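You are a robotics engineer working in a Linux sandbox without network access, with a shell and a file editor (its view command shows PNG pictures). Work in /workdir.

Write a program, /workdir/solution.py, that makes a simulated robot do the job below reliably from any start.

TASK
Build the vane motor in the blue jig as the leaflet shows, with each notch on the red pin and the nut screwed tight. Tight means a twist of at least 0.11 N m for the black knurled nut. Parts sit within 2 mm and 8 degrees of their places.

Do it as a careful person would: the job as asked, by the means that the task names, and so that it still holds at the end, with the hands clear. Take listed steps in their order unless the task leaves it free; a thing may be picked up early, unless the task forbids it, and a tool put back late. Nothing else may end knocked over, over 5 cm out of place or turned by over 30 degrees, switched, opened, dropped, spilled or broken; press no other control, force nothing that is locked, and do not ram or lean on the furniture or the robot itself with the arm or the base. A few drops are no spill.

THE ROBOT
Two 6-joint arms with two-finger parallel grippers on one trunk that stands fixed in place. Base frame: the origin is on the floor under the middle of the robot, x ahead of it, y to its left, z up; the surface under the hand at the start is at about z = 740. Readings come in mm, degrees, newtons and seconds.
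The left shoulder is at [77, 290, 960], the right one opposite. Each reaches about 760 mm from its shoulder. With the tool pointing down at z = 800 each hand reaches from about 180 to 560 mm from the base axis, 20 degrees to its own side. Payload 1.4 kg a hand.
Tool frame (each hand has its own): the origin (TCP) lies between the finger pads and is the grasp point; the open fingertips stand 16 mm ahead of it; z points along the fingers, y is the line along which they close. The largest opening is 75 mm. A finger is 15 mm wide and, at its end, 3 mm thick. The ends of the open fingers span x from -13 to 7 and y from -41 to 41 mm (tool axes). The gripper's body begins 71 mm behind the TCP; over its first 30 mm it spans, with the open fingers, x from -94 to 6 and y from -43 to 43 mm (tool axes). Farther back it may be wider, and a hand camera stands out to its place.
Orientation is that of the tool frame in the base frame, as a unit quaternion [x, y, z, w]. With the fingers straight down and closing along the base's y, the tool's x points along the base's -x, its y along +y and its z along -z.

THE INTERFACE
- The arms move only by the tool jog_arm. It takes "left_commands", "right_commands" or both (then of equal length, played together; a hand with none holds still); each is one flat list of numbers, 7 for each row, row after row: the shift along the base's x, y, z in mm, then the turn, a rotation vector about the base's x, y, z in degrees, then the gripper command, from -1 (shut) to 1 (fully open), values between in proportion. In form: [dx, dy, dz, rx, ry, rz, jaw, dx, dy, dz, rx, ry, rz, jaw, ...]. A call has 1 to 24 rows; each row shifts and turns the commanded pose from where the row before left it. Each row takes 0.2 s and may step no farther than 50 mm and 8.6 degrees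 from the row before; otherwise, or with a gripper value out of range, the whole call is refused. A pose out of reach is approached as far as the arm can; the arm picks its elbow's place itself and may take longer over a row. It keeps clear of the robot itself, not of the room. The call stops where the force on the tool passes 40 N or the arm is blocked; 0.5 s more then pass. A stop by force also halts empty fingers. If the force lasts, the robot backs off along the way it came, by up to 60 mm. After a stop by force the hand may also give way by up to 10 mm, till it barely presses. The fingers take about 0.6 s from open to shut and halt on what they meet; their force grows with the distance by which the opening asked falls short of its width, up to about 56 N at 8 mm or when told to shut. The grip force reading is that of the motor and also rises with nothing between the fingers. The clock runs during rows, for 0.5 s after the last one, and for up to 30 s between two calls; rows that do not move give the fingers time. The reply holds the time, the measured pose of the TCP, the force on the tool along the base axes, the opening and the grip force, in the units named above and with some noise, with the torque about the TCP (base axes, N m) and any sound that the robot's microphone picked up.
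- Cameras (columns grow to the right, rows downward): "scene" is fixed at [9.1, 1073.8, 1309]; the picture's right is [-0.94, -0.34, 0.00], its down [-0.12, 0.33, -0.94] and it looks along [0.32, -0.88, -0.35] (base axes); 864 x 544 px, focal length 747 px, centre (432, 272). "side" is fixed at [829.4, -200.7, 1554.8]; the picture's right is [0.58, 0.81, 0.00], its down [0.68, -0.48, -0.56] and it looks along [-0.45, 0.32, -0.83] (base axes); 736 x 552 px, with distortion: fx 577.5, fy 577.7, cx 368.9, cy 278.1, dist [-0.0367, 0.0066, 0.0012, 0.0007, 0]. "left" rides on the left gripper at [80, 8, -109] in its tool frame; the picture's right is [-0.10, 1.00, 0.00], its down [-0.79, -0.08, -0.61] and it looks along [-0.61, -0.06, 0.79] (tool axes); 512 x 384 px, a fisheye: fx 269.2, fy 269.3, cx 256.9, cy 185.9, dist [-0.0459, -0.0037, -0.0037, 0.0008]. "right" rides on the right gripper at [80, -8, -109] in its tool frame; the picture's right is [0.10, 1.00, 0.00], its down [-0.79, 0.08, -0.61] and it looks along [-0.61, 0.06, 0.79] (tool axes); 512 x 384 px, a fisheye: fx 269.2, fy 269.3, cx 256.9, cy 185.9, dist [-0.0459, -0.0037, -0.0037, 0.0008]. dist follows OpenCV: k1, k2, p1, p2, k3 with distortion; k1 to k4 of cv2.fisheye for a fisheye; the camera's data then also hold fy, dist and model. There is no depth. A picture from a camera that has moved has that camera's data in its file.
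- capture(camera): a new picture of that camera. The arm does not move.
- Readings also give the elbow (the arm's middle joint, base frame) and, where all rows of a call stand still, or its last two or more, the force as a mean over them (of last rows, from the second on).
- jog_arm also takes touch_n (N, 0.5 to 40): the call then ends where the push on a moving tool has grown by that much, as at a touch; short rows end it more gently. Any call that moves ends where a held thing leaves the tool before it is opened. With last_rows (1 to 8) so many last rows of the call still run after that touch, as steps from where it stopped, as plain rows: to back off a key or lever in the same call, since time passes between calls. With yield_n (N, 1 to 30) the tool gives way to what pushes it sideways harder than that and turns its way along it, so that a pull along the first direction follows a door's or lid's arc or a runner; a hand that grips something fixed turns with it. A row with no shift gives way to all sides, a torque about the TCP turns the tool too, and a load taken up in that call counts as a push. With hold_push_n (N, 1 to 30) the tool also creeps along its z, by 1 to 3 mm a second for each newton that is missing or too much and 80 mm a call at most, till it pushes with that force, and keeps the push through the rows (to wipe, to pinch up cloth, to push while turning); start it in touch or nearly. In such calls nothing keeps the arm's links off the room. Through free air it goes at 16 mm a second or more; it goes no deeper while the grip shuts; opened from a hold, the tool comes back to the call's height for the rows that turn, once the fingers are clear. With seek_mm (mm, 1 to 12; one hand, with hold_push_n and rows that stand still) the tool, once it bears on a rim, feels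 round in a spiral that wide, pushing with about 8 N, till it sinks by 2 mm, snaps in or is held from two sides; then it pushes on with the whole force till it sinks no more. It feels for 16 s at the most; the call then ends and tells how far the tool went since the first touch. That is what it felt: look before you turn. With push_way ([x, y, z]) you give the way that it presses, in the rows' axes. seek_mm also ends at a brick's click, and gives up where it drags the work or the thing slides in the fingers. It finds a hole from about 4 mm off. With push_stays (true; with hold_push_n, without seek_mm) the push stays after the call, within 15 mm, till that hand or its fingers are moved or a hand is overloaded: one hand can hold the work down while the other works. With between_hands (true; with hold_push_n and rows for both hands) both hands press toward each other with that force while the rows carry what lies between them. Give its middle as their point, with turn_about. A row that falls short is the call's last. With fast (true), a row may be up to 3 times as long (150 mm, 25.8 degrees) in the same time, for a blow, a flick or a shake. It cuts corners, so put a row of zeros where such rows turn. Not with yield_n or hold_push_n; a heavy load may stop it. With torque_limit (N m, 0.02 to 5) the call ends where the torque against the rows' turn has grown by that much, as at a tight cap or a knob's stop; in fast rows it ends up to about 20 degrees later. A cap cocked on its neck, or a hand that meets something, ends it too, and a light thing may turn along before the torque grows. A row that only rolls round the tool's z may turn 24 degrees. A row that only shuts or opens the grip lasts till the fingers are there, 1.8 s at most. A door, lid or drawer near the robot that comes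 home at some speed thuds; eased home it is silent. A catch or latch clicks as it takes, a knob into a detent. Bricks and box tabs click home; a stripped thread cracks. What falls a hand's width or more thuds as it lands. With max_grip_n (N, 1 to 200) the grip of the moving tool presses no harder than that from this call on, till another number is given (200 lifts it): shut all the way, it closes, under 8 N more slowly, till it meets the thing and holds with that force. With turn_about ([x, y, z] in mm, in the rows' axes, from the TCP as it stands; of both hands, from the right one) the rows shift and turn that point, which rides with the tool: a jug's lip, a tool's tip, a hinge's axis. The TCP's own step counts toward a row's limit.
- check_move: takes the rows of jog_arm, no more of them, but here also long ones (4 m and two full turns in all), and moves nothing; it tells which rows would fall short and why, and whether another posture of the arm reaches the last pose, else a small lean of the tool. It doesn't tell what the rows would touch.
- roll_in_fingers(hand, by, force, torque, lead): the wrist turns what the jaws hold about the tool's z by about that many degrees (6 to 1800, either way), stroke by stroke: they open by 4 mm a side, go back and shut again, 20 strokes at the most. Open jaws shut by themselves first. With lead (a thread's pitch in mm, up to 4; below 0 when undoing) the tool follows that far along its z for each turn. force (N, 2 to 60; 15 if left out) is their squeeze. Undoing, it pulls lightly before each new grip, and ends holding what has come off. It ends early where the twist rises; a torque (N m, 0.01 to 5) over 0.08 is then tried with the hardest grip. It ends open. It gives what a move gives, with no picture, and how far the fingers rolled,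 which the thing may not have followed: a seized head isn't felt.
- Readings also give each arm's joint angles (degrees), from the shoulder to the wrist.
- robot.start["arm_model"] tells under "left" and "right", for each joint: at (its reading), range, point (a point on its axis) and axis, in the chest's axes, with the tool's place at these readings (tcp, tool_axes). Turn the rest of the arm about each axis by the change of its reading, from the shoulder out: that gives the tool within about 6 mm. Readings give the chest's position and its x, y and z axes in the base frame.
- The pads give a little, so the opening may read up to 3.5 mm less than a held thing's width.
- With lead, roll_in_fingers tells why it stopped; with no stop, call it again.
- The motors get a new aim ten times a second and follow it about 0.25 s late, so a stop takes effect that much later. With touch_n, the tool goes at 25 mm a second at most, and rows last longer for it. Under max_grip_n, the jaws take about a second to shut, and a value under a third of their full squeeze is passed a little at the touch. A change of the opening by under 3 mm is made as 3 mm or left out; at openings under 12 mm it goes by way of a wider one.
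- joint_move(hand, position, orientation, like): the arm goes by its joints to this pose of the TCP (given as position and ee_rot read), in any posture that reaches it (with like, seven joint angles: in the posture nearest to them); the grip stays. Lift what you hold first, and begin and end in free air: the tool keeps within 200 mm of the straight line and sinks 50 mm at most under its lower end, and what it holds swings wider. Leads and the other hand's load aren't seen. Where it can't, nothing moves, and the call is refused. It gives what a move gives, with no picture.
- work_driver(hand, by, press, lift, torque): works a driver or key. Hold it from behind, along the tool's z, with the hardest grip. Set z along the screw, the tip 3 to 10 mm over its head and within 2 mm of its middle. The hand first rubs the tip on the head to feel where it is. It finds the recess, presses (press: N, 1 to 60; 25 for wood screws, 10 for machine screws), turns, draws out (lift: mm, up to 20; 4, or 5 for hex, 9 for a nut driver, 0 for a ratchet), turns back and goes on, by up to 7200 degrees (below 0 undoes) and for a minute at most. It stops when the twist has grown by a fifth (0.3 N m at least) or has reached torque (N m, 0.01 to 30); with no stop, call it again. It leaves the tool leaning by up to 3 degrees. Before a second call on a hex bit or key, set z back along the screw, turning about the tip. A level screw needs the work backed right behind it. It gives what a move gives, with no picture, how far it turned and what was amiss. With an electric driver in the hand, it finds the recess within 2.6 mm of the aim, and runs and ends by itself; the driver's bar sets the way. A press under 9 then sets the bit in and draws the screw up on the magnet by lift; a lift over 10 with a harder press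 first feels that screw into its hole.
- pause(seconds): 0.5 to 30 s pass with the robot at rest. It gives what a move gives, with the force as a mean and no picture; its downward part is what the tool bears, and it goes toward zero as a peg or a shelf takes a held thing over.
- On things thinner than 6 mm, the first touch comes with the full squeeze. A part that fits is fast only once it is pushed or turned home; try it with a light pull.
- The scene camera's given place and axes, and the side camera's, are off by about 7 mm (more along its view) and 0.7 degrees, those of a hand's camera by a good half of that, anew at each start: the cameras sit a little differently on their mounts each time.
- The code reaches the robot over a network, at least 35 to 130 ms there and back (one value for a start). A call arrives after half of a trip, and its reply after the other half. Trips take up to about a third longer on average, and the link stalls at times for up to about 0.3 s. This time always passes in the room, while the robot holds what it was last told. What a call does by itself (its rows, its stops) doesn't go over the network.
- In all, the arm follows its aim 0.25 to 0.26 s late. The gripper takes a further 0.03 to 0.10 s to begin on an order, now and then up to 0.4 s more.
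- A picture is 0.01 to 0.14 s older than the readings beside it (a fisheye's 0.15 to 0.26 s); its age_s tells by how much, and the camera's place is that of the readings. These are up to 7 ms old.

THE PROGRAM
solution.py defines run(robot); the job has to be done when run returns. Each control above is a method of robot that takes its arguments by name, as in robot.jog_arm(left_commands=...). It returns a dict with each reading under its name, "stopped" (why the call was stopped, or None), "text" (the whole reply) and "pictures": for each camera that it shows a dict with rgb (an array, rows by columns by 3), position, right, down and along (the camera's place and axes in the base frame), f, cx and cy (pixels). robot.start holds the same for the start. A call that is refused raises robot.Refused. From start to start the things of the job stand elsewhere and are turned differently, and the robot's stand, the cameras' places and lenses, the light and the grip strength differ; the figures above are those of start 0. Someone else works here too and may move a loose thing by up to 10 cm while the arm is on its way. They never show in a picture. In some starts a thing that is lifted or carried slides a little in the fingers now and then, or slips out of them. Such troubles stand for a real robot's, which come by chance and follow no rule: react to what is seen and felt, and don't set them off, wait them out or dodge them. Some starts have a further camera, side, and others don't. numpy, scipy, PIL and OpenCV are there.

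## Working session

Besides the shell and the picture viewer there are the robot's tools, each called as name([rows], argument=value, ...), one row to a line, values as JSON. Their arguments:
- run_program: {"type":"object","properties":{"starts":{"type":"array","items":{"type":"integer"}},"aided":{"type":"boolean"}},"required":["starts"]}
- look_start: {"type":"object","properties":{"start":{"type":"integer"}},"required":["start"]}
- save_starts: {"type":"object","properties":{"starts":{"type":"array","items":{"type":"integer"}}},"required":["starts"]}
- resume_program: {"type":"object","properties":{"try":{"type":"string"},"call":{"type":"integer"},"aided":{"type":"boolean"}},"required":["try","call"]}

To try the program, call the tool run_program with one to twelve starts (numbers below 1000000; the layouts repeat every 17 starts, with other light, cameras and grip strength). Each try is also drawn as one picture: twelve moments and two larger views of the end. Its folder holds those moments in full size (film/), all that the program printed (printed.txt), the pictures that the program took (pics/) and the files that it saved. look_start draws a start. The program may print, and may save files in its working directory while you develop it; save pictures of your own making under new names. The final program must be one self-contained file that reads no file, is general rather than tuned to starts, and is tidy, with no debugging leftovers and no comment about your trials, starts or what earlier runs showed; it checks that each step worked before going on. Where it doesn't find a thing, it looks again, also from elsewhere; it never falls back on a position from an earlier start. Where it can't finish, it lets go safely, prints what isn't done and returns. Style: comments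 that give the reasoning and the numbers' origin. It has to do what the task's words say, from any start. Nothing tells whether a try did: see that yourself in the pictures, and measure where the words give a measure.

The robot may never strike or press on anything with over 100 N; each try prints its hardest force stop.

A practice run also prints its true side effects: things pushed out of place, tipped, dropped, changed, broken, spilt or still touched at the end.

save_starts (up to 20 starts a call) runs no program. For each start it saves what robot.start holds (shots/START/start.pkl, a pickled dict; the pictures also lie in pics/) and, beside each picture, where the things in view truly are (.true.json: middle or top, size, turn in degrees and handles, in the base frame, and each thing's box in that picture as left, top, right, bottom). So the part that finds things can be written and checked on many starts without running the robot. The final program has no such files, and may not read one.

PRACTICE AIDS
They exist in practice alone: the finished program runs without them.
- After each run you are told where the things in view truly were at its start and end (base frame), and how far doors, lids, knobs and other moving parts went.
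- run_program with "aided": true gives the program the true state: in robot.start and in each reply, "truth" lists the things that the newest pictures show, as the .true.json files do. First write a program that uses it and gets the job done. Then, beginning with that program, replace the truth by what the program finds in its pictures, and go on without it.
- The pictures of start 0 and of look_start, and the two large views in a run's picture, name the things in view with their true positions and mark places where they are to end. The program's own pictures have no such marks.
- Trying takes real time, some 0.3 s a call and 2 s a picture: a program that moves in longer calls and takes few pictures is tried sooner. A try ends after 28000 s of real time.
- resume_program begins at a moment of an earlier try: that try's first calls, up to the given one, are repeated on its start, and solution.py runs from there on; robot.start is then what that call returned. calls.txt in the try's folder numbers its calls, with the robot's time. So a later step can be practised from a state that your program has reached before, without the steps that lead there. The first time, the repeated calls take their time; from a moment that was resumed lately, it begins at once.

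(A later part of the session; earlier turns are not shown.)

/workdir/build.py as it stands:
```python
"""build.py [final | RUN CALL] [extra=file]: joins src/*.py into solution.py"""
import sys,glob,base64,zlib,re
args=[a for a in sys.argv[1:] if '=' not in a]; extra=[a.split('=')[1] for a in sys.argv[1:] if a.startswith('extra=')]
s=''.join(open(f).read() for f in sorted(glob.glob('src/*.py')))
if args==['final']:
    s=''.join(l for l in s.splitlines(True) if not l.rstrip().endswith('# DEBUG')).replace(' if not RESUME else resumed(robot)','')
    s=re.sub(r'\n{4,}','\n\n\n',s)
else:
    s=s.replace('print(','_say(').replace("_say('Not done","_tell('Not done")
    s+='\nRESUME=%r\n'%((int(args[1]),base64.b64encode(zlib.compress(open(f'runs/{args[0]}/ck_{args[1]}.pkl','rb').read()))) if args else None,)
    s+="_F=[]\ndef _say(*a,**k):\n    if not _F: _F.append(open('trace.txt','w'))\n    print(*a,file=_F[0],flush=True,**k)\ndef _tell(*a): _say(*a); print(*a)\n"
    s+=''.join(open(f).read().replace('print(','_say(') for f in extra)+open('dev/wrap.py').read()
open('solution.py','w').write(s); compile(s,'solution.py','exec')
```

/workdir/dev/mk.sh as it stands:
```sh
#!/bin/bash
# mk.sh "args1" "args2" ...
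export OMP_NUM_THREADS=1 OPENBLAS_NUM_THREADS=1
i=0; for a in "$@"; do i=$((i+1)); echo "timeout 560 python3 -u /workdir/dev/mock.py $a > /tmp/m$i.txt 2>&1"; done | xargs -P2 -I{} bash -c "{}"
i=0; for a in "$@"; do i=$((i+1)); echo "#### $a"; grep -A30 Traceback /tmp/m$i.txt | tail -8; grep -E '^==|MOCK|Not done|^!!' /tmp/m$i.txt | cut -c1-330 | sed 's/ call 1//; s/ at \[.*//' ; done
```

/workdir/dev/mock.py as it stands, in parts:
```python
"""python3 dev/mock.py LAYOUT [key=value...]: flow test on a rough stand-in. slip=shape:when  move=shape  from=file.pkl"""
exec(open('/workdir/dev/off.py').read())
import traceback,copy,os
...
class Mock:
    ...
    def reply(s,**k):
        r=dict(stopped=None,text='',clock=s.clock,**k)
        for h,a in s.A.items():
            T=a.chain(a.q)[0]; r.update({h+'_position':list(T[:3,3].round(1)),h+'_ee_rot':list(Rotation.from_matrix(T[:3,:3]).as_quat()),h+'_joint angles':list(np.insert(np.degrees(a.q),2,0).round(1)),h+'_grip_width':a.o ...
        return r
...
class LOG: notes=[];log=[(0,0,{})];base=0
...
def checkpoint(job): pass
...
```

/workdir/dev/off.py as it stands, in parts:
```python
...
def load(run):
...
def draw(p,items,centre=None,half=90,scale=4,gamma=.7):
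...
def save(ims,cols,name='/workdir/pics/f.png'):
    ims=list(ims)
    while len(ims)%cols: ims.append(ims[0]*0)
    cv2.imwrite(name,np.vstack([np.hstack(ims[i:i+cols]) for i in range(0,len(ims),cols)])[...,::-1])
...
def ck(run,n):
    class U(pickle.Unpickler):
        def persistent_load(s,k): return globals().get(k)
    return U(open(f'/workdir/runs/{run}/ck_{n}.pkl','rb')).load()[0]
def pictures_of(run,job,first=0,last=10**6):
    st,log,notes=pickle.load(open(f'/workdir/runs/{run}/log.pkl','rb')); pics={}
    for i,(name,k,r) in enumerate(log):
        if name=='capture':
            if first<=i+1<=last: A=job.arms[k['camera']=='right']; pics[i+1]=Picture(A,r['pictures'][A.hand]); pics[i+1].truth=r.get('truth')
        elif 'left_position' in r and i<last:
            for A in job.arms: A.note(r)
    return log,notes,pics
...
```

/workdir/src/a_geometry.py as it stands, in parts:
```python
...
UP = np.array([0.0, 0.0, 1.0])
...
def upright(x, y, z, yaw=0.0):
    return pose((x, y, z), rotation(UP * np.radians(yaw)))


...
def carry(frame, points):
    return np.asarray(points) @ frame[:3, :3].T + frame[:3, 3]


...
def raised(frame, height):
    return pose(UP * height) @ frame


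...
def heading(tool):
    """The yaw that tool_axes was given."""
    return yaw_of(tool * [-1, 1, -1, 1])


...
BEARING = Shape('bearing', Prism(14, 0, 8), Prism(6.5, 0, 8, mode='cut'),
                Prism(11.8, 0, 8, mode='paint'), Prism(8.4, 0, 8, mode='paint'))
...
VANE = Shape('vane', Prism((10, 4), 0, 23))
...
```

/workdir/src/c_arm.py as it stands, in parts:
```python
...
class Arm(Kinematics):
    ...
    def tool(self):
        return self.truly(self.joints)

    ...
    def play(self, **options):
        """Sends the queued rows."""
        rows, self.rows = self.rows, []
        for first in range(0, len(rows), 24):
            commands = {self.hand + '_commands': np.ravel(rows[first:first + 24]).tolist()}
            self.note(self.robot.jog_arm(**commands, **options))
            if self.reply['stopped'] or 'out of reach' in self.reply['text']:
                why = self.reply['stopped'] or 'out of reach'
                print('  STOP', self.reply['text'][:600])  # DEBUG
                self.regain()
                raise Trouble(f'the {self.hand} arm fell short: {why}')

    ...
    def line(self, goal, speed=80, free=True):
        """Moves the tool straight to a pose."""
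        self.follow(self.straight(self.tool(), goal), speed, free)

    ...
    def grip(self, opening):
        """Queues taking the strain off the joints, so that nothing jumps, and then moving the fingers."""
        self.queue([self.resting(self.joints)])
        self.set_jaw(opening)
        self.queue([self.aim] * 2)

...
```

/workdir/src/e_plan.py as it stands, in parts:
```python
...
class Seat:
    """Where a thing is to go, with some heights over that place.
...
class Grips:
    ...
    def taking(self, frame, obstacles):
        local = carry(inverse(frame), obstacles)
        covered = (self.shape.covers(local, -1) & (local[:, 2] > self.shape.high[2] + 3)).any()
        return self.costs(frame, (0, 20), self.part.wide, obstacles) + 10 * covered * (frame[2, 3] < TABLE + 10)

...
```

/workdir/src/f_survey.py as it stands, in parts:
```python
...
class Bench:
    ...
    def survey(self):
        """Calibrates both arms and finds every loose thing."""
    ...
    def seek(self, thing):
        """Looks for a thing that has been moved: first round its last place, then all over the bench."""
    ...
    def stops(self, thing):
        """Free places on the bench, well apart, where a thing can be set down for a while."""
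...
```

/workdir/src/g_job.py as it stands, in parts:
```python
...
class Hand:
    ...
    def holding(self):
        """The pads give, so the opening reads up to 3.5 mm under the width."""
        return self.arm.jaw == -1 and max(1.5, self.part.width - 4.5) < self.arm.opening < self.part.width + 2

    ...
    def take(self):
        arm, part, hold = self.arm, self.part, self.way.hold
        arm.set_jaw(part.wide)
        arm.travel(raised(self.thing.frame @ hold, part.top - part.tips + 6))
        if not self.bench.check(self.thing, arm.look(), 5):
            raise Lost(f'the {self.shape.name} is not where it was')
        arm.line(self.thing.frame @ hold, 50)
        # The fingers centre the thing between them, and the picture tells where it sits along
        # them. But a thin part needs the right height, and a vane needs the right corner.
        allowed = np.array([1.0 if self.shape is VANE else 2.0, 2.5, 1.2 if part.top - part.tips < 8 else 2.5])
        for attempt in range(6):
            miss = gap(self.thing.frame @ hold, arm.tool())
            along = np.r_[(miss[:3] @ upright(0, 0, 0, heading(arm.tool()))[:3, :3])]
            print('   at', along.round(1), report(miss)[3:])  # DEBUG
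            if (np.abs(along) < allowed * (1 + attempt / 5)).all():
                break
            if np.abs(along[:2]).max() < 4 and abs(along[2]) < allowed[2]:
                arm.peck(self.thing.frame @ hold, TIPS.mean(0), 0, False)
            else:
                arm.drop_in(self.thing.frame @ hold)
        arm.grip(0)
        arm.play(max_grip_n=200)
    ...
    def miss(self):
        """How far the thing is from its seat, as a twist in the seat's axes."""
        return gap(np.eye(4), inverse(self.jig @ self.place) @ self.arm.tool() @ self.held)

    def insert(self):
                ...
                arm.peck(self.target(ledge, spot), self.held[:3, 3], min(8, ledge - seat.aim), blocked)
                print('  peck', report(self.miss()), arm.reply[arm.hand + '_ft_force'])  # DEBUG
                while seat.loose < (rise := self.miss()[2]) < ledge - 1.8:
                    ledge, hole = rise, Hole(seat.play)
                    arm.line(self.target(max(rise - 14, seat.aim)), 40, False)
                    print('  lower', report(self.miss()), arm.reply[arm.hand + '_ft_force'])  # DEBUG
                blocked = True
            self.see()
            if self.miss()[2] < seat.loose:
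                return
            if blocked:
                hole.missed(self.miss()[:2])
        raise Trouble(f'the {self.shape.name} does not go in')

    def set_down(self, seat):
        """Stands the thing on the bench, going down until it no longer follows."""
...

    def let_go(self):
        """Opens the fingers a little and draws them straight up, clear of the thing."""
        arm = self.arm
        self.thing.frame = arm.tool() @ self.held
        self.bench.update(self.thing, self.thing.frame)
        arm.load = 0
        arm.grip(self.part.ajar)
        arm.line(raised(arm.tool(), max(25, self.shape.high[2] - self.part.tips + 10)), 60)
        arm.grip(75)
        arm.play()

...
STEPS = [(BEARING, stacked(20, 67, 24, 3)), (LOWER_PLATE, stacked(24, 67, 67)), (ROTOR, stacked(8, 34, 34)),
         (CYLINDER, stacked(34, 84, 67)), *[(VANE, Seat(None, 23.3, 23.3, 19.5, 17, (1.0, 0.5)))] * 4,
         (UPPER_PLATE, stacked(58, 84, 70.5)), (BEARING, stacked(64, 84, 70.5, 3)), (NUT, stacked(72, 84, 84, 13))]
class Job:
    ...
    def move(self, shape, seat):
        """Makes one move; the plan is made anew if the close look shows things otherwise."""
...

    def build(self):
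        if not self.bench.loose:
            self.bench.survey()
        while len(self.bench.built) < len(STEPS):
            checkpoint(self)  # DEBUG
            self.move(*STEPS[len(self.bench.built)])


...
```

run_program(starts=[0,5], aided=true)

```text
start 0: the program ran to its end; ended at 196 s after 93 calls; force stops 0; side effects: none; picture: runs/020_start0/film.png
truly, at the start (base frame, mm): ball bearing middle [503.0, -141.0, 744.0], turned -51.0 degrees; bronze end plate middle [451.0, 224.0, 745.0], turned -91.0 degrees; ball bearing middle [331.0, -7.0, 744.0], turned 112.0 degrees; bronze end plate middle [552.0, 177.0, 745.0], turned -141.0 degrees; dark motor cylinder middle [399.0, 74.0, 752.0], turned 69.0 degrees; slotted rotor middle [322.0, 137.0, 778.0], turned -178.0 degrees; fibre vane middle [543.0, -56.0, 755.0], turned -102.0 degrees; fibre vane middle [510.0, -49.0, 755.0], turned -102.0 degrees; fibre vane middle [477.0, -42.0, 755.0], turned -102.0 degrees; fibre vane middle [443.0, -35.0, 755.0], turned -102.0 degrees; black knurled nut middle [581.0, -177.0, 748.0], turned 7.0 degrees; nylon parts holder middle [522.0, -52.0, 756.0], turned 78.0 degrees; yellow-taped bundle middle [185.0, -480.0, 758.0], turned -179.0 degrees; fine P400 sanding disc middle [590.0, 373.0, 761.0], turned 115.0 degrees; red-taped bundle middle [115.0, -480.0, 758.0], turned -180.0 degrees
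truly, at the end (base frame, mm): ball bearing middle [503.0, -141.0, 744.0], turned -51.0 degrees; bronze end plate middle [500.0, 100.0, 769.0], turned -90.0 degrees; ball bearing middle [500.0, 100.0, 765.0], turned -156.0 degrees; bronze end plate middle [552.0, 177.0, 745.0], turned -141.0 degrees; dark motor cylinder middle [368.0, 140.0, 752.0], turned 69.0 degrees; slotted rotor middle [500.0, 100.0, 786.0], turned -90.0 degrees; fibre vane middle [543.0, -56.0, 755.0], turned -102.0 degrees; fibre vane middle [510.0, -49.0, 755.0], turned -102.0 degrees; fibre vane middle [477.0, -42.0, 755.0], turned -102.0 degrees; fibre vane middle [443.0, -35.0, 755.0], turned -102.0 degrees; black knurled nut middle [581.0, -177.0, 748.0], turned 7.0 degrees; nylon parts holder middle [522.0, -52.0, 756.0], turned 78.0 degrees; yellow-taped bundle middle [185.0, -480.0, 758.0], turned -179.0 degrees; red-taped bundle middle [115.0, -480.0, 758.0], turned -180.0 degrees; blue-taped bundle middle [45.0, -480.0, 758.0], turned 179.0 degrees; leaflet middle [738.0, 61.0, 873.0], turned -90.0 degrees
truly, parts that move: brown tube carton left bottom flap turns from 90 (shut) to 0 (open) degrees: 0 at the start, 0 to 0 on the way, 0 at the end; brown tube carton left wall turns from 90 (shut) to 0 (open) degrees: 2 at the start, 2 to 2 on the way, 2 at the end
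Not done: the cylinder is not where it was
calls 93 cpu 61

start 5: the program ran to its end; ended at 363 s after 184 calls; force stops 0; side effects: none; picture: runs/020_start5/film.png
truly, at the start (base frame, mm): ball bearing middle [287.0, -116.0, 744.0], turned -13.0 degrees; bronze end plate middle [238.0, 113.0, 745.0], turned -105.0 degrees; ball bearing middle [279.0, -53.0, 744.0], turned 36.0 degrees; bronze end plate middle [324.0, 98.0, 745.0], turned 91.0 degrees; dark motor cylinder middle [466.0, 198.0, 752.0], turned 36.0 degrees; slotted rotor middle [460.0, -118.0, 778.0], turned -125.0 degrees; fibre vane middle [454.0, -11.0, 755.0], turned -76.0 degrees; fibre vane middle [421.0, -20.0, 755.0], turned -76.0 degrees; fibre vane middle [389.0, -28.0, 755.0], turned -76.0 degrees; fibre vane middle [356.0, -36.0, 755.0], turned -76.0 degrees; black knurled nut middle [421.0, -213.0, 748.0], turned -34.0 degrees; nylon parts holder middle [433.0, -17.0, 756.0], turned 104.0 degrees; fine P400 sanding disc middle [490.0, 373.0, 761.0], turned 115.0 degrees; leaflet middle [651.0, -18.0, 873.0], turned -89.0 degrees
truly, at the end (base frame, mm): ball bearing middle [287.0, -116.0, 744.0], turned -13.0 degrees; bronze end plate middle [400.0, 100.0, 769.0], turned -90.0 degrees; ball bearing middle [400.0, 100.0, 765.0], turned 126.0 degrees; bronze end plate middle [257.0, 99.0, 745.0], turned 93.0 degrees; dark motor cylinder middle [400.0, 100.0, 786.0], turned -91.0 degrees; slotted rotor middle [400.0, 100.0, 786.0], turned -90.0 degrees; fibre vane middle [383.0, 100.0, 785.0], turned 0.0 degrees; fibre vane middle [400.0, 115.0, 785.0], turned 89.0 degrees; fibre vane middle [399.0, 86.0, 785.0], turned -90.0 degrees; fibre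 vane middle [414.0, 100.0, 785.0], turned 0.0 degrees; black knurled nut middle [421.0, -213.0, 748.0], turned -34.0 degrees; nylon parts holder middle [433.0, -17.0, 756.0], turned 104.0 degrees; fine P400 sanding disc middle [490.0, 373.0, 761.0], turned 115.0 degrees; blue tray middle [320.0, 572.0, 771.0], turned -90.0 degrees; leaflet middle [651.0, -18.0, 873.0], turned -89.0 degrees; wooden bar holder middle [503.0, 572.0, 768.0], turned -90.0 degrees
Not done: the right arm fell short: stopped in row 7 (right hand): the held thing left the tool; the commanded pose is now the measured one
calls 184 cpu 81
```

```bash
cd /workdir && sed -n '/== bearing/,$p' runs/020_start5/trace.txt | grep -v -E '^   (jig|check holder|check bear)' | sed -E 's/ +/ /g; s/\[ /[/g' | cut -c1-200 | head -170
```

```text
== bearing call 34 left (0, 1.0) cost 0.1 at [269. -47.] to [390. 106. 760.] yaws [-6, 85]
 at [-1.2 1.5 -1.1] [0.3 0.5 0.1]
 gripped 26.2 50.9
 held 160 0.82 [-0.7 -0.1 -0.5 -0. -0.7 -0. ] total [-1.2 -0.1 -1.1 0.1 -1.2 0.3]
 held 157 0.88 [-0. 0. -0.4 -0.1 -0.6 -0. ] total [-1.2 -0.1 -1.5 -0. -1.8 0.3]
 held 157 0.86 [0. 0.1 -0.1 0.1 0.8 0. ] total [-1.2 -0.1 -1.6 0.1 -1. 0.3]
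 over 4 [0.4 0.7 8.7 0.2 0.8 0. ] [0. 0.] 
 peck [-0.3 0. 2.2 0.4 0.7 -0.2] [-3.0, 1.5, 4.4]
 held 153 0.82 [0.1 -0.1 0. 0.1 0.9 0. ] total [-1.1 -0.2 -1.6 0.2 -0.1 0.3]
 placed 174 0.87 [-0.2 -0. 1.4 -0.4 0.1 -0. ] [([400.0, 100.0, 765.0], 126.0, 0)]
== lower plate call 51 left (0, 1.0) cost 0.1 at [228. 119.] to [390. 106. 764.] yaws [59, 73]
 check upper plate 182 0.95 [0.2 -2.4 0.7 -0. -0. 0.7] z 740.7
 check lower plate 123 0.92 [-0. -3.1 0.6 0.1 -0.2 -1.5] z 740.6
 check lower plate 195 0.87 [-0.8 -0.1 3.1 -0.1 -0.1 1. ] z 743.7
 at [0.4 1.4 -1. ] [0.2 0.2 0. ]
 gripped 57.1 51.2
 held 159 0.88 [-0.5 -0.3 -0.4 0.2 0.1 0.1] total [0.2 -0.3 -1.1 0.5 0. 0.2]
 held 159 0.85 [-0. -0. -0.1 0.1 0.3 0.2] total [0.2 -0.3 -1.3 0.6 0.4 0.4]
 over 43 [-0.6 -0.9 50.2 -0.4 0.3 -0.9] [0. 0.] 
 peck [0.5 1.4 36.7 1. -0.4 0.1] [-1.7, 0.7, 0.5]
 lower [-0.4 0.1 23.4 0.2 -0. -0. ] [0.3, -0.2, 0.6]
 lower [-0.4 0.1 10.8 0.2 -0. -0. ] [0.0, 0.1, -0.3]
 lower [-0.3 -0.1 0.2 0.1 0. 0. ] [0.0, -0.1, 2.6]
 held 162 0.83 [0.2 -0.1 -0.1 0.1 0.4 0.6] total [0.4 -0.4 -1.4 0.7 0.7 1. ]
 placed 167 0.92 [0.3 -0.4 0.2 -0.9 0.5 -1.3] []
== rotor call 68 right (16, 2.333333333333333) cost 1.6 at [453. -112.] to [390. 106. 748.] yaws [44, 79]
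 check rotor 202 0.86 [-1.4 3.5 -0.4 0. -0. -0.1] z 739.6
 check rotor 222 0.75 [0.4 1.1 -0.3 0.1 0. 1.1] z 739.3
 at [0.5 -0.7 -0.3] [0.1 -0.2 -0.2]
 gripped 39.1 50.7
 held 199 0.76 [-0.4 0.2 -0.2 -0. -0.2 0.4] total [0.2 0.2 -0.4 -0.2 0. 0.1]
 held 200 0.73 [0.4 -0.1 -0.2 -0. 1.1 -0.3] total [0.6 0.1 -0.7 -0.2 1.2 -0.2]
 over 26 [-3.3 0.7 25.2 0.6 1.5 0.1] [0. 0.] askew
 held 200 0.7 [0.1 -0. -0.2 0. 0.1 0.4] total [0.7 0.1 -0.8 -0.2 1.3 0.2]
 over 26 [-3.2 2.9 25.4 0.8 0.9 -0.2] [0. 0.] askew
 held 202 0.73 [0.1 -0.1 -0.2 0.2 -0. 0.2] total [0.8 0. -1. -0. 1.3 0.5]
 over 26 [-0.9 0.5 24.4 0.2 0.5 -0.3] [0. 0.] 
 peck [0.1 0.7 23. 0.3 0.4 0.1] [-3.3, -5.4, -0.7]
 lower [0.1 -0.3 9.8 0.1 0.1 -0. ] [-2.5, -2.5, -1.5]
 lower [0.8 0.3 -0.9 -0.1 -0. 0.1] [1.6, 3.0, 1.7]
 held 203 0.61 [-0.1 -0. 0.1 0.2 0.2 0.2] total [0.7 0. -0.9 0.2 1.5 0.6]
 placed 199 0.73 [0.6 0. -0.4 -0.6 -1.3 1.2] []
== cylinder call 89 left (0, 1.0) cost 0.1 at [453. 205.] to [390. 106. 774.] yaws [47, -89]
 check cylinder 285 0.9 [-0.8 -2.4 0.6 0.1 0.4 -11.4] z 740.6
 check cylinder 306 0.88 [-0.5 0.3 0.6 0.1 0.3 0.8] z 741.2
 at [-0.1 0.8 0.1] [-0. 0.1 0. ]
 gripped 57.1 50.8
 held 273 0.86 [-0.3 0. -0.7 -0.2 0.2 -0.1] total [0.2 0. -0.2 -0.2 0.2 -0. ]
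 held 274 0.93 [0.1 -0. -0. -0.1 0.2 -0.1] total [0.3 -0. -0.2 -0.3 0.4 -0.1]
 held 274 0.91 [0. -0. -0. 0. 0. -0.] total [0.3 -0. -0.2 -0.3 0.4 -0.2]
 over 33 [-0.2 -1.4 38. -0. -0. -0. ] [0. 0.] 
 peck [1.3 1. 26. 1.1 -0.7 -0. ] [-0.3, 0.7, -0.6]
 lower [-0.2 -0.5 13. 0. 0. -0. ] [0.7, -0.4, 0.0]
 lower [-0.4 -0.5 1.4 -0.1 0.1 -0.1] [1.0, -1.7, 1.6]
 held 274 0.78 [0.2 -0. -0.2 0. 0.3 -1. ] total [0.5 -0.1 -0.4 -0.3 0.7 -1.1]
 placed 262 0.89 [0.3 0.2 0.8 0.3 0.2 1.5] [([400.0, 100.0, 786.0], -90.0, 0)]
== vane call 109 left (0, 3) cost 0.9 at [379. -19.] to [390. 92. 774.] yaws [-75, -88]
 at [-0.6 -0. 0.7] [0.1 0.2 0.1]
 gripped 2.9 50.3
 held 13 0.5 [-3.8 0.3 0.1 0. -0. 0.2] total [-4.6 0.3 0.8 -0.2 -0.1 0.2]
 held 18 0.74 [0.3 -0. 2.6 -0. -0. -0. ] total [-0.6 -0. 3.3 -0.2 -0.1 -0. ]
 rotor 174 0.88 [-0.1 -0.5 0. 0.1 -0. -1.5]
 over 23.3 [-0.8 1.5 28.8 0.1 -0.1 1.5] [0. 0.] 
 peck [1. 1. 18.6 0.8 -1. -0.1] [-1.9, 0.9, 0.2]
 held 24 0.48 [4. 0.4 2.6 0.1 -0.2 0.3] total [3.2 0.4 3.3 -0.1 -0.3 0.3]
 rotor 159 0.85 [-0.2 0.2 -0.1 0. -0.1 -0.4]
 rotor 170 0.85 [0.1 0.3 -0.1 -0. -0. 0.1]
 placed 14 0.53 [0.1 0. 3.9 -0.1 0.4 -0. ] [([399.0, 86.0, 785.0], -91.0, 0)]
== vane call 123 left (0, 3) cost 0.9 at [348. -32.] to [404. 106. 774.] yaws [-75, 0]
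 at [-1. 0.1 -0.2] [-0. -0.1 -0.2]
 gripped 2.9 51.2
 held 10 0.6 [-3.8 0.1 0.1 0. -0. 0.1] total [-4.9 0.1 -0.1 0.2 -0. -0.2]
 held 16 0.52 [-1.8 0.1 0.1 -0. -0. -0.1] total [-2.9 0.1 -0.1 0.1 -0. -0.3]
 rotor 171 0.84 [0.3 -0.3 -0. -0. 0. 0.2]
 over 23.3 [1.2 -1.1 27. -0.6 -0.7 -0.4] [0. 0.] 
 peck [1.1 -0.4 17.3 -0.9 -1.1 0. ] [-0.9, 0.9, 0.7]
 held 20 0.64 [5.1 -0.7 2.7 -0.3 -0.6 -0.5] total [4. -0.7 2.5 -0.1 -0.6 -0.8]
 rotor 163 0.83 [-0.2 0.1 -0.1 -0. -0. 0.3]
 rotor 172 0.86 [-0.2 -0. -0.1 -0. 0. -0.3]
 placed 11 0.69 [-0.1 0.1 -0.2 -0.4 -0.2 -0.1] [([399.0, 86.0, 785.0], -91.0, 0), ([414.0, 100.0, 785.0], 0.0, 0)]
== vane call 137 left (0, 3) cost 1.8 at [414. -15.] to [390. 121. 774.] yaws [-75, 90]
 at [-1.1 0.2 -0.4] [0.2 0.2 0.1]
 at [-1.1 0. -2.9] [-0.1 0.5 0.2]
 at [-3.1 -0.4 -6.4] [0.2 0.5 0.2]
 at [-1. 0.1 -2. ] [0.1 0.2 0.1]
 at [-2.7 -0.6 -4. ] [0.3 0.5 0.1]
 at [-2.3 -0.1 -3.7] [0.3 0.5 0.2]
 gripped 2.9 50.9
 held 12 0.41 [1.7 0.2 -0.1 0. 0. 0.1] total [-0.2 0.2 -5.9 -0.3 -0.4 0.2]
 held 14 0.58 [3.7 -0.7 2.3 -0.1 -0. -0.5] total [1.8 -0.7 -3.5 -0.5 -0.5 -0.4]
 rotor 183 0.85 [0.3 0.3 0. -0. 0. 0.3]
 over 23.3 [-1.2 0.9 29. -0.3 -0. -0.7] [0. 0.] 
 peck [-0.6 -1.1 17.2 -1.7 -0.1 0.2] [-0.5, -0.3, 1.5]
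 held 15 0.35 [0. 0.4 2.5 0.1 0. 0.2] total [-1.9 0.4 -3.3 -0.3 -0.4 0.3]
 rotor 174 0.83 [0. -0.2 -0. 0. 0. 0.7]
 rotor 190 0.85 [-0.1 -0. -0.1 -0. -0. -0.2]
 placed 10 0.67 [0.2 -0.2 1.6 0.4 0.5 -0.7] [([400.0, 115.0, 785.0], 89.0, 0), ([399.0, 86.0, 785.0], -90.0, 0), ([414.0, 100.0, 785.0], 0.0, 0)]
== vane call 158 left (24, -5) cost 4.3 at [447. -6.] to [375. 106. 774.] yaws [-75, 1]
 at [-0.7 1.3 -0.6] [0.2 0. 0.1]
 gripped 2.9 51.1
 held 10 0.27 [0.2 0.1 0.1 0. -0. 0.1] total [-1.3 0.1 -0.4 0. -0.1 0.3]
 held 10 0.6 [0.1 -0.2 0. -0. -0. -0.1] total [-1.4 -0.2 -0.4 0. -0.1 0.1]
 rotor 74 0.91 [-0.6 -0.1 -0.2 0. -0. -0.4]
 over 23.3 [0.4 1.1 26.1 0.4 -0. -0.8] [0. 0.] 
 peck [1. -0.8 18.6 -0.1 -0.6 -0. ] [-0.9, -0.5, 1.1]
 held 13 0.56 [1.4 -0.1 -0.2 -0. 0.1 -0. ] total [-0.1 -0.1 -0.6 0. 0. 0.2]
 rotor 49 0.89 [-0.2 -0. -0.1 0. -0. -0. ]
 rotor 144 0.79 [0. -0. -0.1 0. 0. 0.4]
 placed 20 0.64 [-0.1 0.3 3.6 -1. -0.2 -0.4] [([383.0, 100.0, 785.0], 0.0, 0), ([400.0, 115.0, 785.0], 89.0, 0), ([399.0, 86.0, 785.0], -90.0, 0), ([414.0, 100.0, 785.0], 0.0, 0)]
== upper plate call 173 right (0, 1.0) cost 3.2 at [314. 101.] to [364. -104. 740.] yaws [170, -78]
 check upper plate 153 0.89 [0.6 5.2 0.3 0. -0.1 -0.9] z 741.0
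 check upper plate 232 0.83 [-1.6 1.2 0.2 0. -0.2 0.1] z 741.2
 at [0.7 0.7 -0.5] [-0.2 0.2 0. ]
 gripped 56.9 51.3
 held 217 0.68 [0.2 -0.1 -0.3 0.1 0. 0. ] total [0.5 -0.1 -0.5 0.3 0.2 0. ]
 STOP clock: 361.7
left_position: [266.0, 330.3, 949.9]
left_ee_rot: [0.024, 0.999, -0.003, 0.027]
left_ft_force: [0.2, -0.4, -1.5]
left_ft_torque: [0.0, 0.0, -0.02]
left_grip_width: 74.9
left_finger_force: 0.1
left_joint angles: [-7.0, -6.9, 0.0, 117.5, 66.5, 89.2, -9.8]
left_elbow: [48.0, 298.9, 1221.9]
right_position: [329.6, 89.6, 868.8]
right_ee_rot: [0.981, -0.194, 0.009, -0.012]
right_ft_force: [-2.1, -4.2, -0.7]
right_ft_torque: [0.01, -0.05, 0.01]
right_grip_width: 0.0
right_finger_force: 38.7
right_joint angles: [60.8, 46.0, 0.0, 65.7, 66.7, 90.5, -96.9]
right_elbow: [162.0, -116.9, 1142.9
Not done: the right arm fell short: stopped in row 7 (right hand): the held thing left the tool; the commanded pose is now the measured one
```

View /workdir/runs/020_start5/film.png

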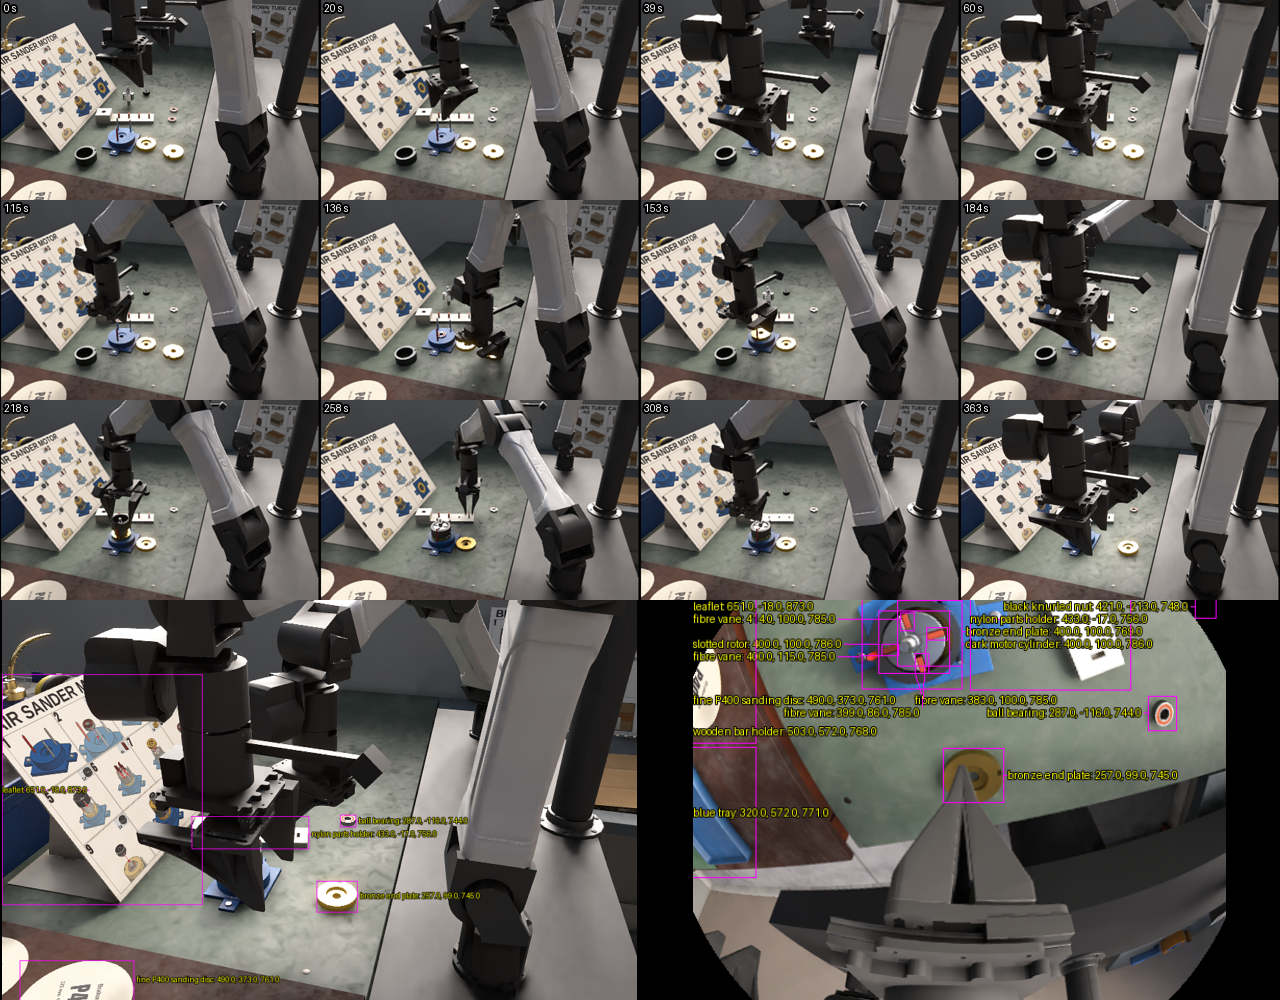

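```bash
cd /workdir && cat > dev/t21.py <<'E'
import pickle,sys,numpy as np
np.set_printoptions(precision=1,suppress=True,linewidth=200)
st,log,notes=pickle.load(open(f'/workdir/runs/{sys.argv[1]}/log.pkl','rb'))
f=lambda v:' '.join('%5.1f'%x for x in np.degrees(v))
for n in notes:
    if n[0]=='follow' and int(sys.argv[2])<=n[1]<=int(sys.argv[3]) and n[6]:
        k=log[n[1]-1][1]; h=list(k)[0]
        print(n[1],h[0],len(k[h])//7,'|',f(n[2][:4]),'|',f(n[3][:4]),'| b',f(n[4][1:3]),'t',f(n[5][1:3]),n[7])
E
python3 dev/t21.py 020_start5 66 160
```

```text
66 l 9 |  -0.0  -1.5  -0.9   2.4 |  -0.0  -0.0   0.0  -0.1 | b  -0.1   0.0 t   0.7   0.4 0
69 l 17 |  -3.9  -4.4   2.6   1.8 |   0.0   0.1   0.2   0.1 | b  -0.1   0.1 t   0.7   0.5 0
70 r 17 |   0.0   0.0   0.1  -0.1 |   0.1   0.3  -0.3   0.2 | b   0.1  -0.1 t   0.7   0.6 0.0
72 r 7 |   0.2   1.5   1.3  -2.7 |  -0.0   0.1  -0.3   0.4 | b   0.1  -0.2 t   0.7   0.6 0.0
74 r 6 |   0.0   1.2   0.4  -1.5 |   0.1   0.0  -0.1   0.4 | b   0.1  -0.2 t   0.8   0.6 0.0
77 r 19 |  -0.0   0.2   3.0  -3.2 |  -0.0  -0.4  -0.5   0.3 | b   0.1  -0.3 t   0.8   0.5 2.2
79 r 7 |  -0.0   0.3   1.8  -2.0 |   0.0  -0.9   0.7  -1.0 | b   0.1  -0.2 t   0.8   0.6 2.2
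81 r 8 |  -0.0   0.3   1.8  -2.0 |  -0.0  -0.6  -0.0   0.2 | b   0.1  -0.2 t   0.8   0.6 2.2
87 r 11 |   0.0  -0.3  -3.3   3.6 |   0.1  -0.5   0.1   0.1 | b   0.1  -0.1 t   0.8   0.5 0
90 r 23 |  -7.3  -8.1   9.1   0.9 |   0.1   0.2  -0.1  -0.3 | b   0.1  -0.1 t   0.7   0.5 0
91 l 15 |  -0.0   0.1   0.3  -0.4 |   0.2   0.2   0.1  -0.1 | b  -0.1   0.1 t   0.7   0.5 0
93 l 10 |   0.0   1.8   1.2  -3.0 |   0.2   0.2  -0.3   0.2 | b  -0.0   0.0 t   0.8   0.4 0
95 l 6 |   0.2   2.0   1.0  -2.8 |   0.1   0.1  -0.1  -0.0 | b  -0.0  -0.0 t   0.8   0.4 0
99 l 2 |   0.0   0.8   1.4  -2.2 |   0.2   0.0   0.1   0.3 | b  -0.0   0.0 t   0.8   0.4 2
101 l 5 |   0.2   1.3   2.2  -3.1 |   0.0  -0.1   0.1   0.1 | b  -0.0   0.0 t   0.8   0.4 2
107 l 9 |   0.0  -1.2  -1.1   2.3 |   0.0  -0.1  -0.1   0.2 | b  -0.1   0.0 t   0.8   0.4 0
110 l 11 |  -0.0   0.0   0.4  -0.4 |   0.3   0.5  -0.5   0.3 | b  -0.1   0.0 t   0.8   0.4 0
112 l 8 |   0.1   1.5   0.9  -2.4 |   0.0  -0.1   0.4  -0.5 | b  -0.1   0.1 t   0.8   0.5 0
114 l 5 |   0.1   1.0   0.9  -2.1 |   0.1  -0.0   0.2  -0.3 | b  -0.1   0.1 t   0.8   0.6 0
117 l 14 |  -0.0   1.4   2.1  -3.5 |  -0.1  -0.1   0.1  -0.2 | b  -0.1   0.2 t   0.7   0.6 0
121 l 9 |   0.0  -1.0  -1.4   2.4 |  -0.0  -0.4   0.5  -0.4 | b  -0.2   0.3 t   0.8   0.5 0
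124 l 11 |  -0.0   0.1   0.3  -0.4 |   0.3   0.7  -0.9   0.3 | b  -0.2   0.3 t   0.8   0.5 0
126 l 8 |   0.1   1.4   1.2  -2.6 |   0.1   0.3  -0.2   0.1 | b  -0.1   0.2 t   0.9   0.4 0
128 l 5 |   0.3   1.4   0.5  -1.7 |   0.0   0.3  -0.7   0.5 | b  -0.1   0.2 t   0.9   0.4 0
131 l 20 |  -0.0   1.3   2.2  -3.5 |  -0.1  -0.4   0.2  -0.4 | b  -0.1   0.3 t   0.9   0.5 0
135 l 9 |   0.0  -0.9  -1.5   2.3 |   0.1  -0.2   0.2  -0.1 | b  -0.1   0.3 t   0.9   0.5 0
138 l 16 |  -0.0  -0.1   0.7  -0.6 |   0.2  -0.5   1.5  -0.6 | b  -0.1   0.4 t   0.9   0.6 0
140 l 9 |   0.0   1.0   1.8  -2.7 |   0.1   0.0   0.0  -0.1 | b  -0.1   0.4 t   0.9   0.6 0
142 l 5 |   0.1   0.0   3.1  -3.1 |   0.1  -0.2   0.3  -0.4 | b  -0.1   0.5 t   0.9   0.6 0
144 l 8 |  -0.0   0.7   1.0  -1.7 |   0.2  -0.2  -1.1   0.8 | b  -0.1   0.4 t   0.9   0.5 0
145 l 8 |  -0.0   0.7   1.0  -1.7 |   0.1  -0.2  -0.0   0.0 | b  -0.1   0.4 t   0.9   0.5 0
146 l 7 |  -0.0   0.7   1.0  -1.7 |   0.1  -0.2  -0.5   0.2 | b  -0.1   0.3 t   0.9   0.4 0
147 l 8 |  -0.0   0.7   1.0  -1.7 |   0.2  -0.4  -0.1  -0.1 | b  -0.1   0.2 t   0.9   0.4 0
148 l 8 |  -0.0   0.7   1.0  -1.7 |   0.2  -0.5  -0.3   0.3 | b  -0.1   0.2 t   0.9   0.3 0
152 l 8 |  -0.0   1.5   1.5  -3.0 |   0.0   0.0  -0.1   0.3 | b  -0.1   0.2 t   0.9   0.3 0
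156 l 9 |   0.0  -1.3  -1.3   2.6 |  -0.0  -0.0  -0.1   0.1 | b  -0.1   0.1 t   0.9   0.3 0
160 l 4 |   0.0   0.3   0.7  -1.0 |   0.2  -0.1   0.1  -0.2 | b  -0.1   0.2 t   0.9   0.4 0
```

```bash
cd /workdir && cat > dev/t22.py <<'E'
"""t22.py RUN name: truth of things with that name over time"""
import pickle,sys,numpy as np
st,log,notes=pickle.load(open(f'/workdir/runs/{sys.argv[1]}/log.pkl','rb')); seen=[]
for i,(n,k,r) in enumerate(log):
    for t in r.get('truth') or []:
        if sys.argv[2] in t['name']:
            v=(t['centre'],t['yaw'],t['tilt'])
            if v not in seen: seen.append(v); print(i+1,*v)
E
python3 dev/t22.py 020_start0 cylinder; python3 - <<'E'
import pickle
st,log,notes=pickle.load(open('/workdir/runs/020_start0/log.pkl','rb'))
print([i+1 for i,(n,k,r) in enumerate(log) if any('cylinder' in t['name'] and t['centre'][0]==399 for t in r.get('truth') or [])][-5:])
st,log,notes=pickle.load(open('/workdir/runs/020_start5/log.pkl','rb'))
print([l for l in log[182][2]['text'].split('\n') if not l.startswith(('left','right','chest'))])
E
grep -E '^==|placed|Not done|askew' runs/020_start0/trace.txt
```

```text
1 [399.0, 74.0, 752.0] 69.0 0
92 [368.0, 140.0, 752.0] 69.0 0
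[87, 88, 89, 90, 91]
['clock: 361.7', 'stopped in row 7 (right hand): the held thing left the tool; the commanded pose is now the measured one']
== bearing call 34 left (0, 1.0) cost 0.1 at [325. -10.] to [493. 100. 760.] yaws [-6, 84]
  placed 178 0.72 [-0.3  0.3  0.6  0.5  0.2  0. ] [([500.0, 100.0, 765.0], -156.0, 0)]
== lower plate call 52 left (0, 1.0) cost 0.1 at [442. 227.] to [493. 100. 764.] yaws [69, 72]
  over 43 [ 2.4 -3.8 52.7 -0.5  0.5 -0.3] [0. 0.] askew
  placed 180 0.89 [-0.6 -0.1  0.1 -0.5  0.5 -1.9] []
== rotor call 72 left (0, 1.0) cost 0.1 at [315. 138.] to [493. 100. 748.] yaws [-16, 72]
  placed 184 0.77 [ 0.   0.2 -0.2 -0.3  0.3 -0.2] [([500.0, 100.0, 786.0], -90.0, 0)]
== cylinder call 88 left (0, 1.0) cost 0.1 at [392.  73.] to [493. 100. 774.] yaws [-129, 72]
Not done: the cylinder is not where it was
```

```bash
cd /workdir && cat > dev/t23.py <<'E'
exec(open('/workdir/dev/off.py').read())
run='020_start5'; job=ck(run,173); log,notes,pics=pictures_of(run,job,109,173)
print(list(pics))
ims=[]
for c in (111,113,116,118,120,122,165,167,169,172):
    if c in pics: p=pics[c]; im=draw(p,[],carry(p.tool,[0,0,22]),50,3); cv2.putText(im,str(c),(5,20),0,.7,(255,255,0),2); ims.append(im)
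save(ims,5)
E
python3 dev/t23.py
```

```text
[109, 111, 113, 116, 118, 120, 123, 125, 127, 130, 132, 134, 137, 139, 141, 150, 153, 155, 158, 161, 163, 166, 168, 170, 173]
```

View /workdir/pics/f.png

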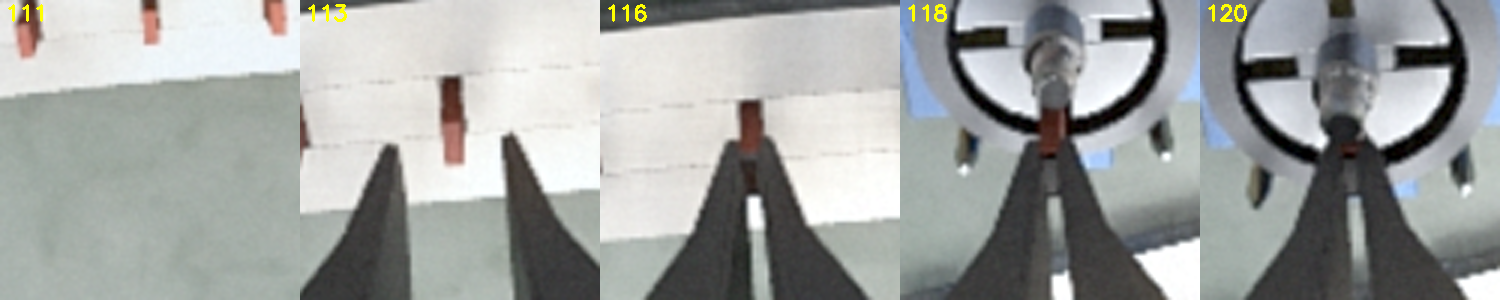

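```bash
cd /workdir && python3 - <<'E'
s=open('src/c_arm.py').read()
s=s.replace("""                print('  STOP', self.reply['text'][:600])  # DEBUG
""","""                print('!! STOP call', LOG.base + len(LOG.log), [line for line in self.reply['text'].split('\\n') if not line.startswith(('left_', 'right_', 'chest'))])  # DEBUG
""")
open('src/c_arm.py','w').write(s)
s=open('src/g_job.py').read()
s=s.replace("""        allowed = np.array([1.0 if self.shape is VANE else 2.0, 2.5, 1.2 if part.top - part.tips < 8 else 2.5])
""","""        allowed = np.array([1.2, 2.5, 3.0] if self.shape is VANE else [2.0, 2.5, 1.2 if part.top - part.tips < 8 else 2.5])
""")
s=s.replace("""            along = np.r_[(miss[:3] @ upright(0, 0, 0, heading(arm.tool()))[:3, :3])]
""","""            along = miss[:3] @ upright(0, 0, 0, heading(arm.tool()))[:3, :3] + 1.5 * UP * (self.shape is VANE)
""")
s=s.replace("""            if self.miss()[2] < seat.loose:
                return
""","""            if self.miss()[2] < seat.loose and (self.shape is not BEARING or np.hypot(*self.miss()[:2]) < 1.2):
                return
""")
s=s.replace("""    def build(self):
        if not self.bench.loose:
            self.bench.survey()
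        while len(self.bench.built) < len(STEPS):
            checkpoint(self)  # DEBUG
            self.move(*STEPS[len(self.bench.built)])
""","""    def recover(self):
        \"\"\"After a failed move: stands the thing on the bench if it is still held, and finds it if not.\"\"\"
        hand = self.hand
        hand.arm.load *= hand.holding()
        hand.arm.line(raised(hand.arm.tool(), 30), 60, False)
        if hand.holding():
            hand.put_aside()
        else:
            self.bench.seek(hand.thing)

    def build(self):
        if not self.bench.loose:
            self.bench.survey()
        failures = 0
        while len(self.bench.built) < len(STEPS):
            checkpoint(self)  # DEBUG
            try:
                self.move(*STEPS[len(self.bench.built)])
            except Trouble as trouble:
                print('!!', trouble)
                failures += 1
                if failures > 4:
                    raise
                self.recover()
""")
s=s.replace("""    def let_go(self):
""","""    def put_aside(self):
        \"\"\"Stands the thing at the free place that this grip reaches best.\"\"\"
        grips, obstacles = self.way.grips, self.bench.obstacles(self.thing)
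        tables = [(grips.taking(stop, obstacles)[self.way.grip[0]], stop) for stop in self.bench.stops(self.thing)]
        costs, stop = min(tables, key=lambda pair: pair[0].min())
        self.set_down(Seat(stop @ upright(0, 0, 0, (costs.argmin() - self.way.grip[1]) * grips.step)))

    def let_go(self):
""")
open('src/g_job.py','w').write(s)
E
dev/mk.sh "0 move=cylinder" "5 slip=plate" | grep -v -E '^  |KeyboardInt'
```

```text
#### 0 move=cylinder
MOCK calls 229 clock 345 cpu 76 screw 0 [('bearing', [0.0, 0.0, 64.0]), ('lower plate', [0.0, 0.0, 24.0]), ('bearing', [0.0, 0.0, 20.0]), ('upper plate', [0.0, 0.0, 58.0]), ('cylinder', [0.0, 0.0, 34.0]), ('rotor', [0.0, 0.0, 8.0]), ('nut', [1.0, -1.0, 84.0]), ('vane', [-0.0, -15.0, 34.0]), ('vane', [15.0, -0.0, 34.0]), ('vane', [0.0, 15.0, 34.0]), ('vane', [-15.0, 0.0, 34.0]), ('jig', [0.0, 0.0, 0.0])]
== bearing left (0, 1.0) cost 0.1
MOCK moved [337.74  57.09 740.  ]
== lower plate left (0, 1.0) cost 0.1
== rotor left (0, 1.0) cost 0.1
== cylinder left (0, 1.0) cost 0.1
!! the cylinder is not where it was
== cylinder left (0, 1.0) cost 0.1
== vane left (0, 3) cost 2.6
== vane left (8, 6) cost 2.6
== vane right (30, -5) cost 4.8
== vane right (30, -5) cost 4.8
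== upper plate left (8, 1.6666666666666665) cost 1.1
== bearing right (30, 3.5) cost 3.1
== nut right (30, 3.5) cost 3.2
MOCK calls 229 clock 345 cpu 76 screw 0 [('bearing', [0.0, 0.0, 64.0]), ('lower plate', [0.0, 0.0, 24.0]), ('bearing', [0.0, 0.0, 20.0]), ('upper plate', [0.0, 0.0, 58.0]), ('cylinder', [0.0, 0.0, 34.0]), ('rotor', [0.0, 0.0, 8.0]), ('nut', [1.0, -1.0, 84.0]), ('vane', [-0.0, -15.0, 34.0]), ('vane', [15.0, -0.0, 34.0]), ('vane',
#### 5 slip=plate
MOCK calls 265 clock 420 cpu 84 screw 0 [('bearing', [0.0, 0.0, 64.0]), ('lower plate', [0.0, 0.0, 24.0]), ('bearing', [0.0, 0.0, 20.0]), ('upper plate', [0.0, 0.0, 58.0]), ('cylinder', [0.0, 0.0, 34.0]), ('rotor', [0.0, 0.0, 8.0]), ('nut', [-0.0, 0.0, 84.0]), ('vane', [15.0, 0.0, 34.0]), ('vane', [-15.0, -0.0, 34.0]), ('vane', [0.0, -15.0, 34.0]), ('vane', [-0.0, 15.0, 34.0]), ('jig', [0.0, 0.0, 0.0])]
== bearing left (0, 1.0) cost 0.1
== lower plate left (0, 1.0) cost 0.1
MOCK slipped [280.79  91.81 740.  ]
!! the lower plate is not in the fingers
== lower plate right (0, 1.0) cost 3.2
== lower plate left (0, 1.0) cost 0.1
== rotor right (16, 2.333333333333333) cost 1.7
== cylinder left (0, 1.0) cost 0.1
== vane left (0, 3) cost 1.0
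== vane left (8, 6) cost 1.5
== vane left (0, 3) cost 1.5
== vane right (24, -5) cost 4.3
== upper plate right (0, 1.0) cost 3.2
== upper plate left (0, 1.0) cost 0.1
== bearing left (0, 1.0) cost 0.1
== nut right (-8, 0.33333333333333337) cost 1.2
MOCK calls 265 clock 420 cpu 84 screw 0 [('bearing', [0.0, 0.0, 64.0]), ('lower plate', [0.0, 0.0, 24.0]), ('bearing', [0.0, 0.0, 20.0]), ('upper plate', [0.0, 0.0, 58.0]), ('cylinder', [0.0, 0.0, 34.0]), ('rotor', [0.0, 0.0, 8.0]), ('nut', [-0.0, 0.0, 84.0]), ('vane', [15.0, 0.0, 34.0]), ('vane', [-15.0, -0.0, 34.0]), ('vane', 
```

```bash
cd /workdir && sed -i 's/grep -A30 Traceback \/tmp\/m$i.txt | tail -8;/grep -A40 Traceback \/tmp\/m$i.txt | grep -v MOCK | tail -7;/; s/cut -c1-330/cut -c1-${W:-60}/' dev/mk.sh && python3 build.py && echo ok
```

```text
ok
```

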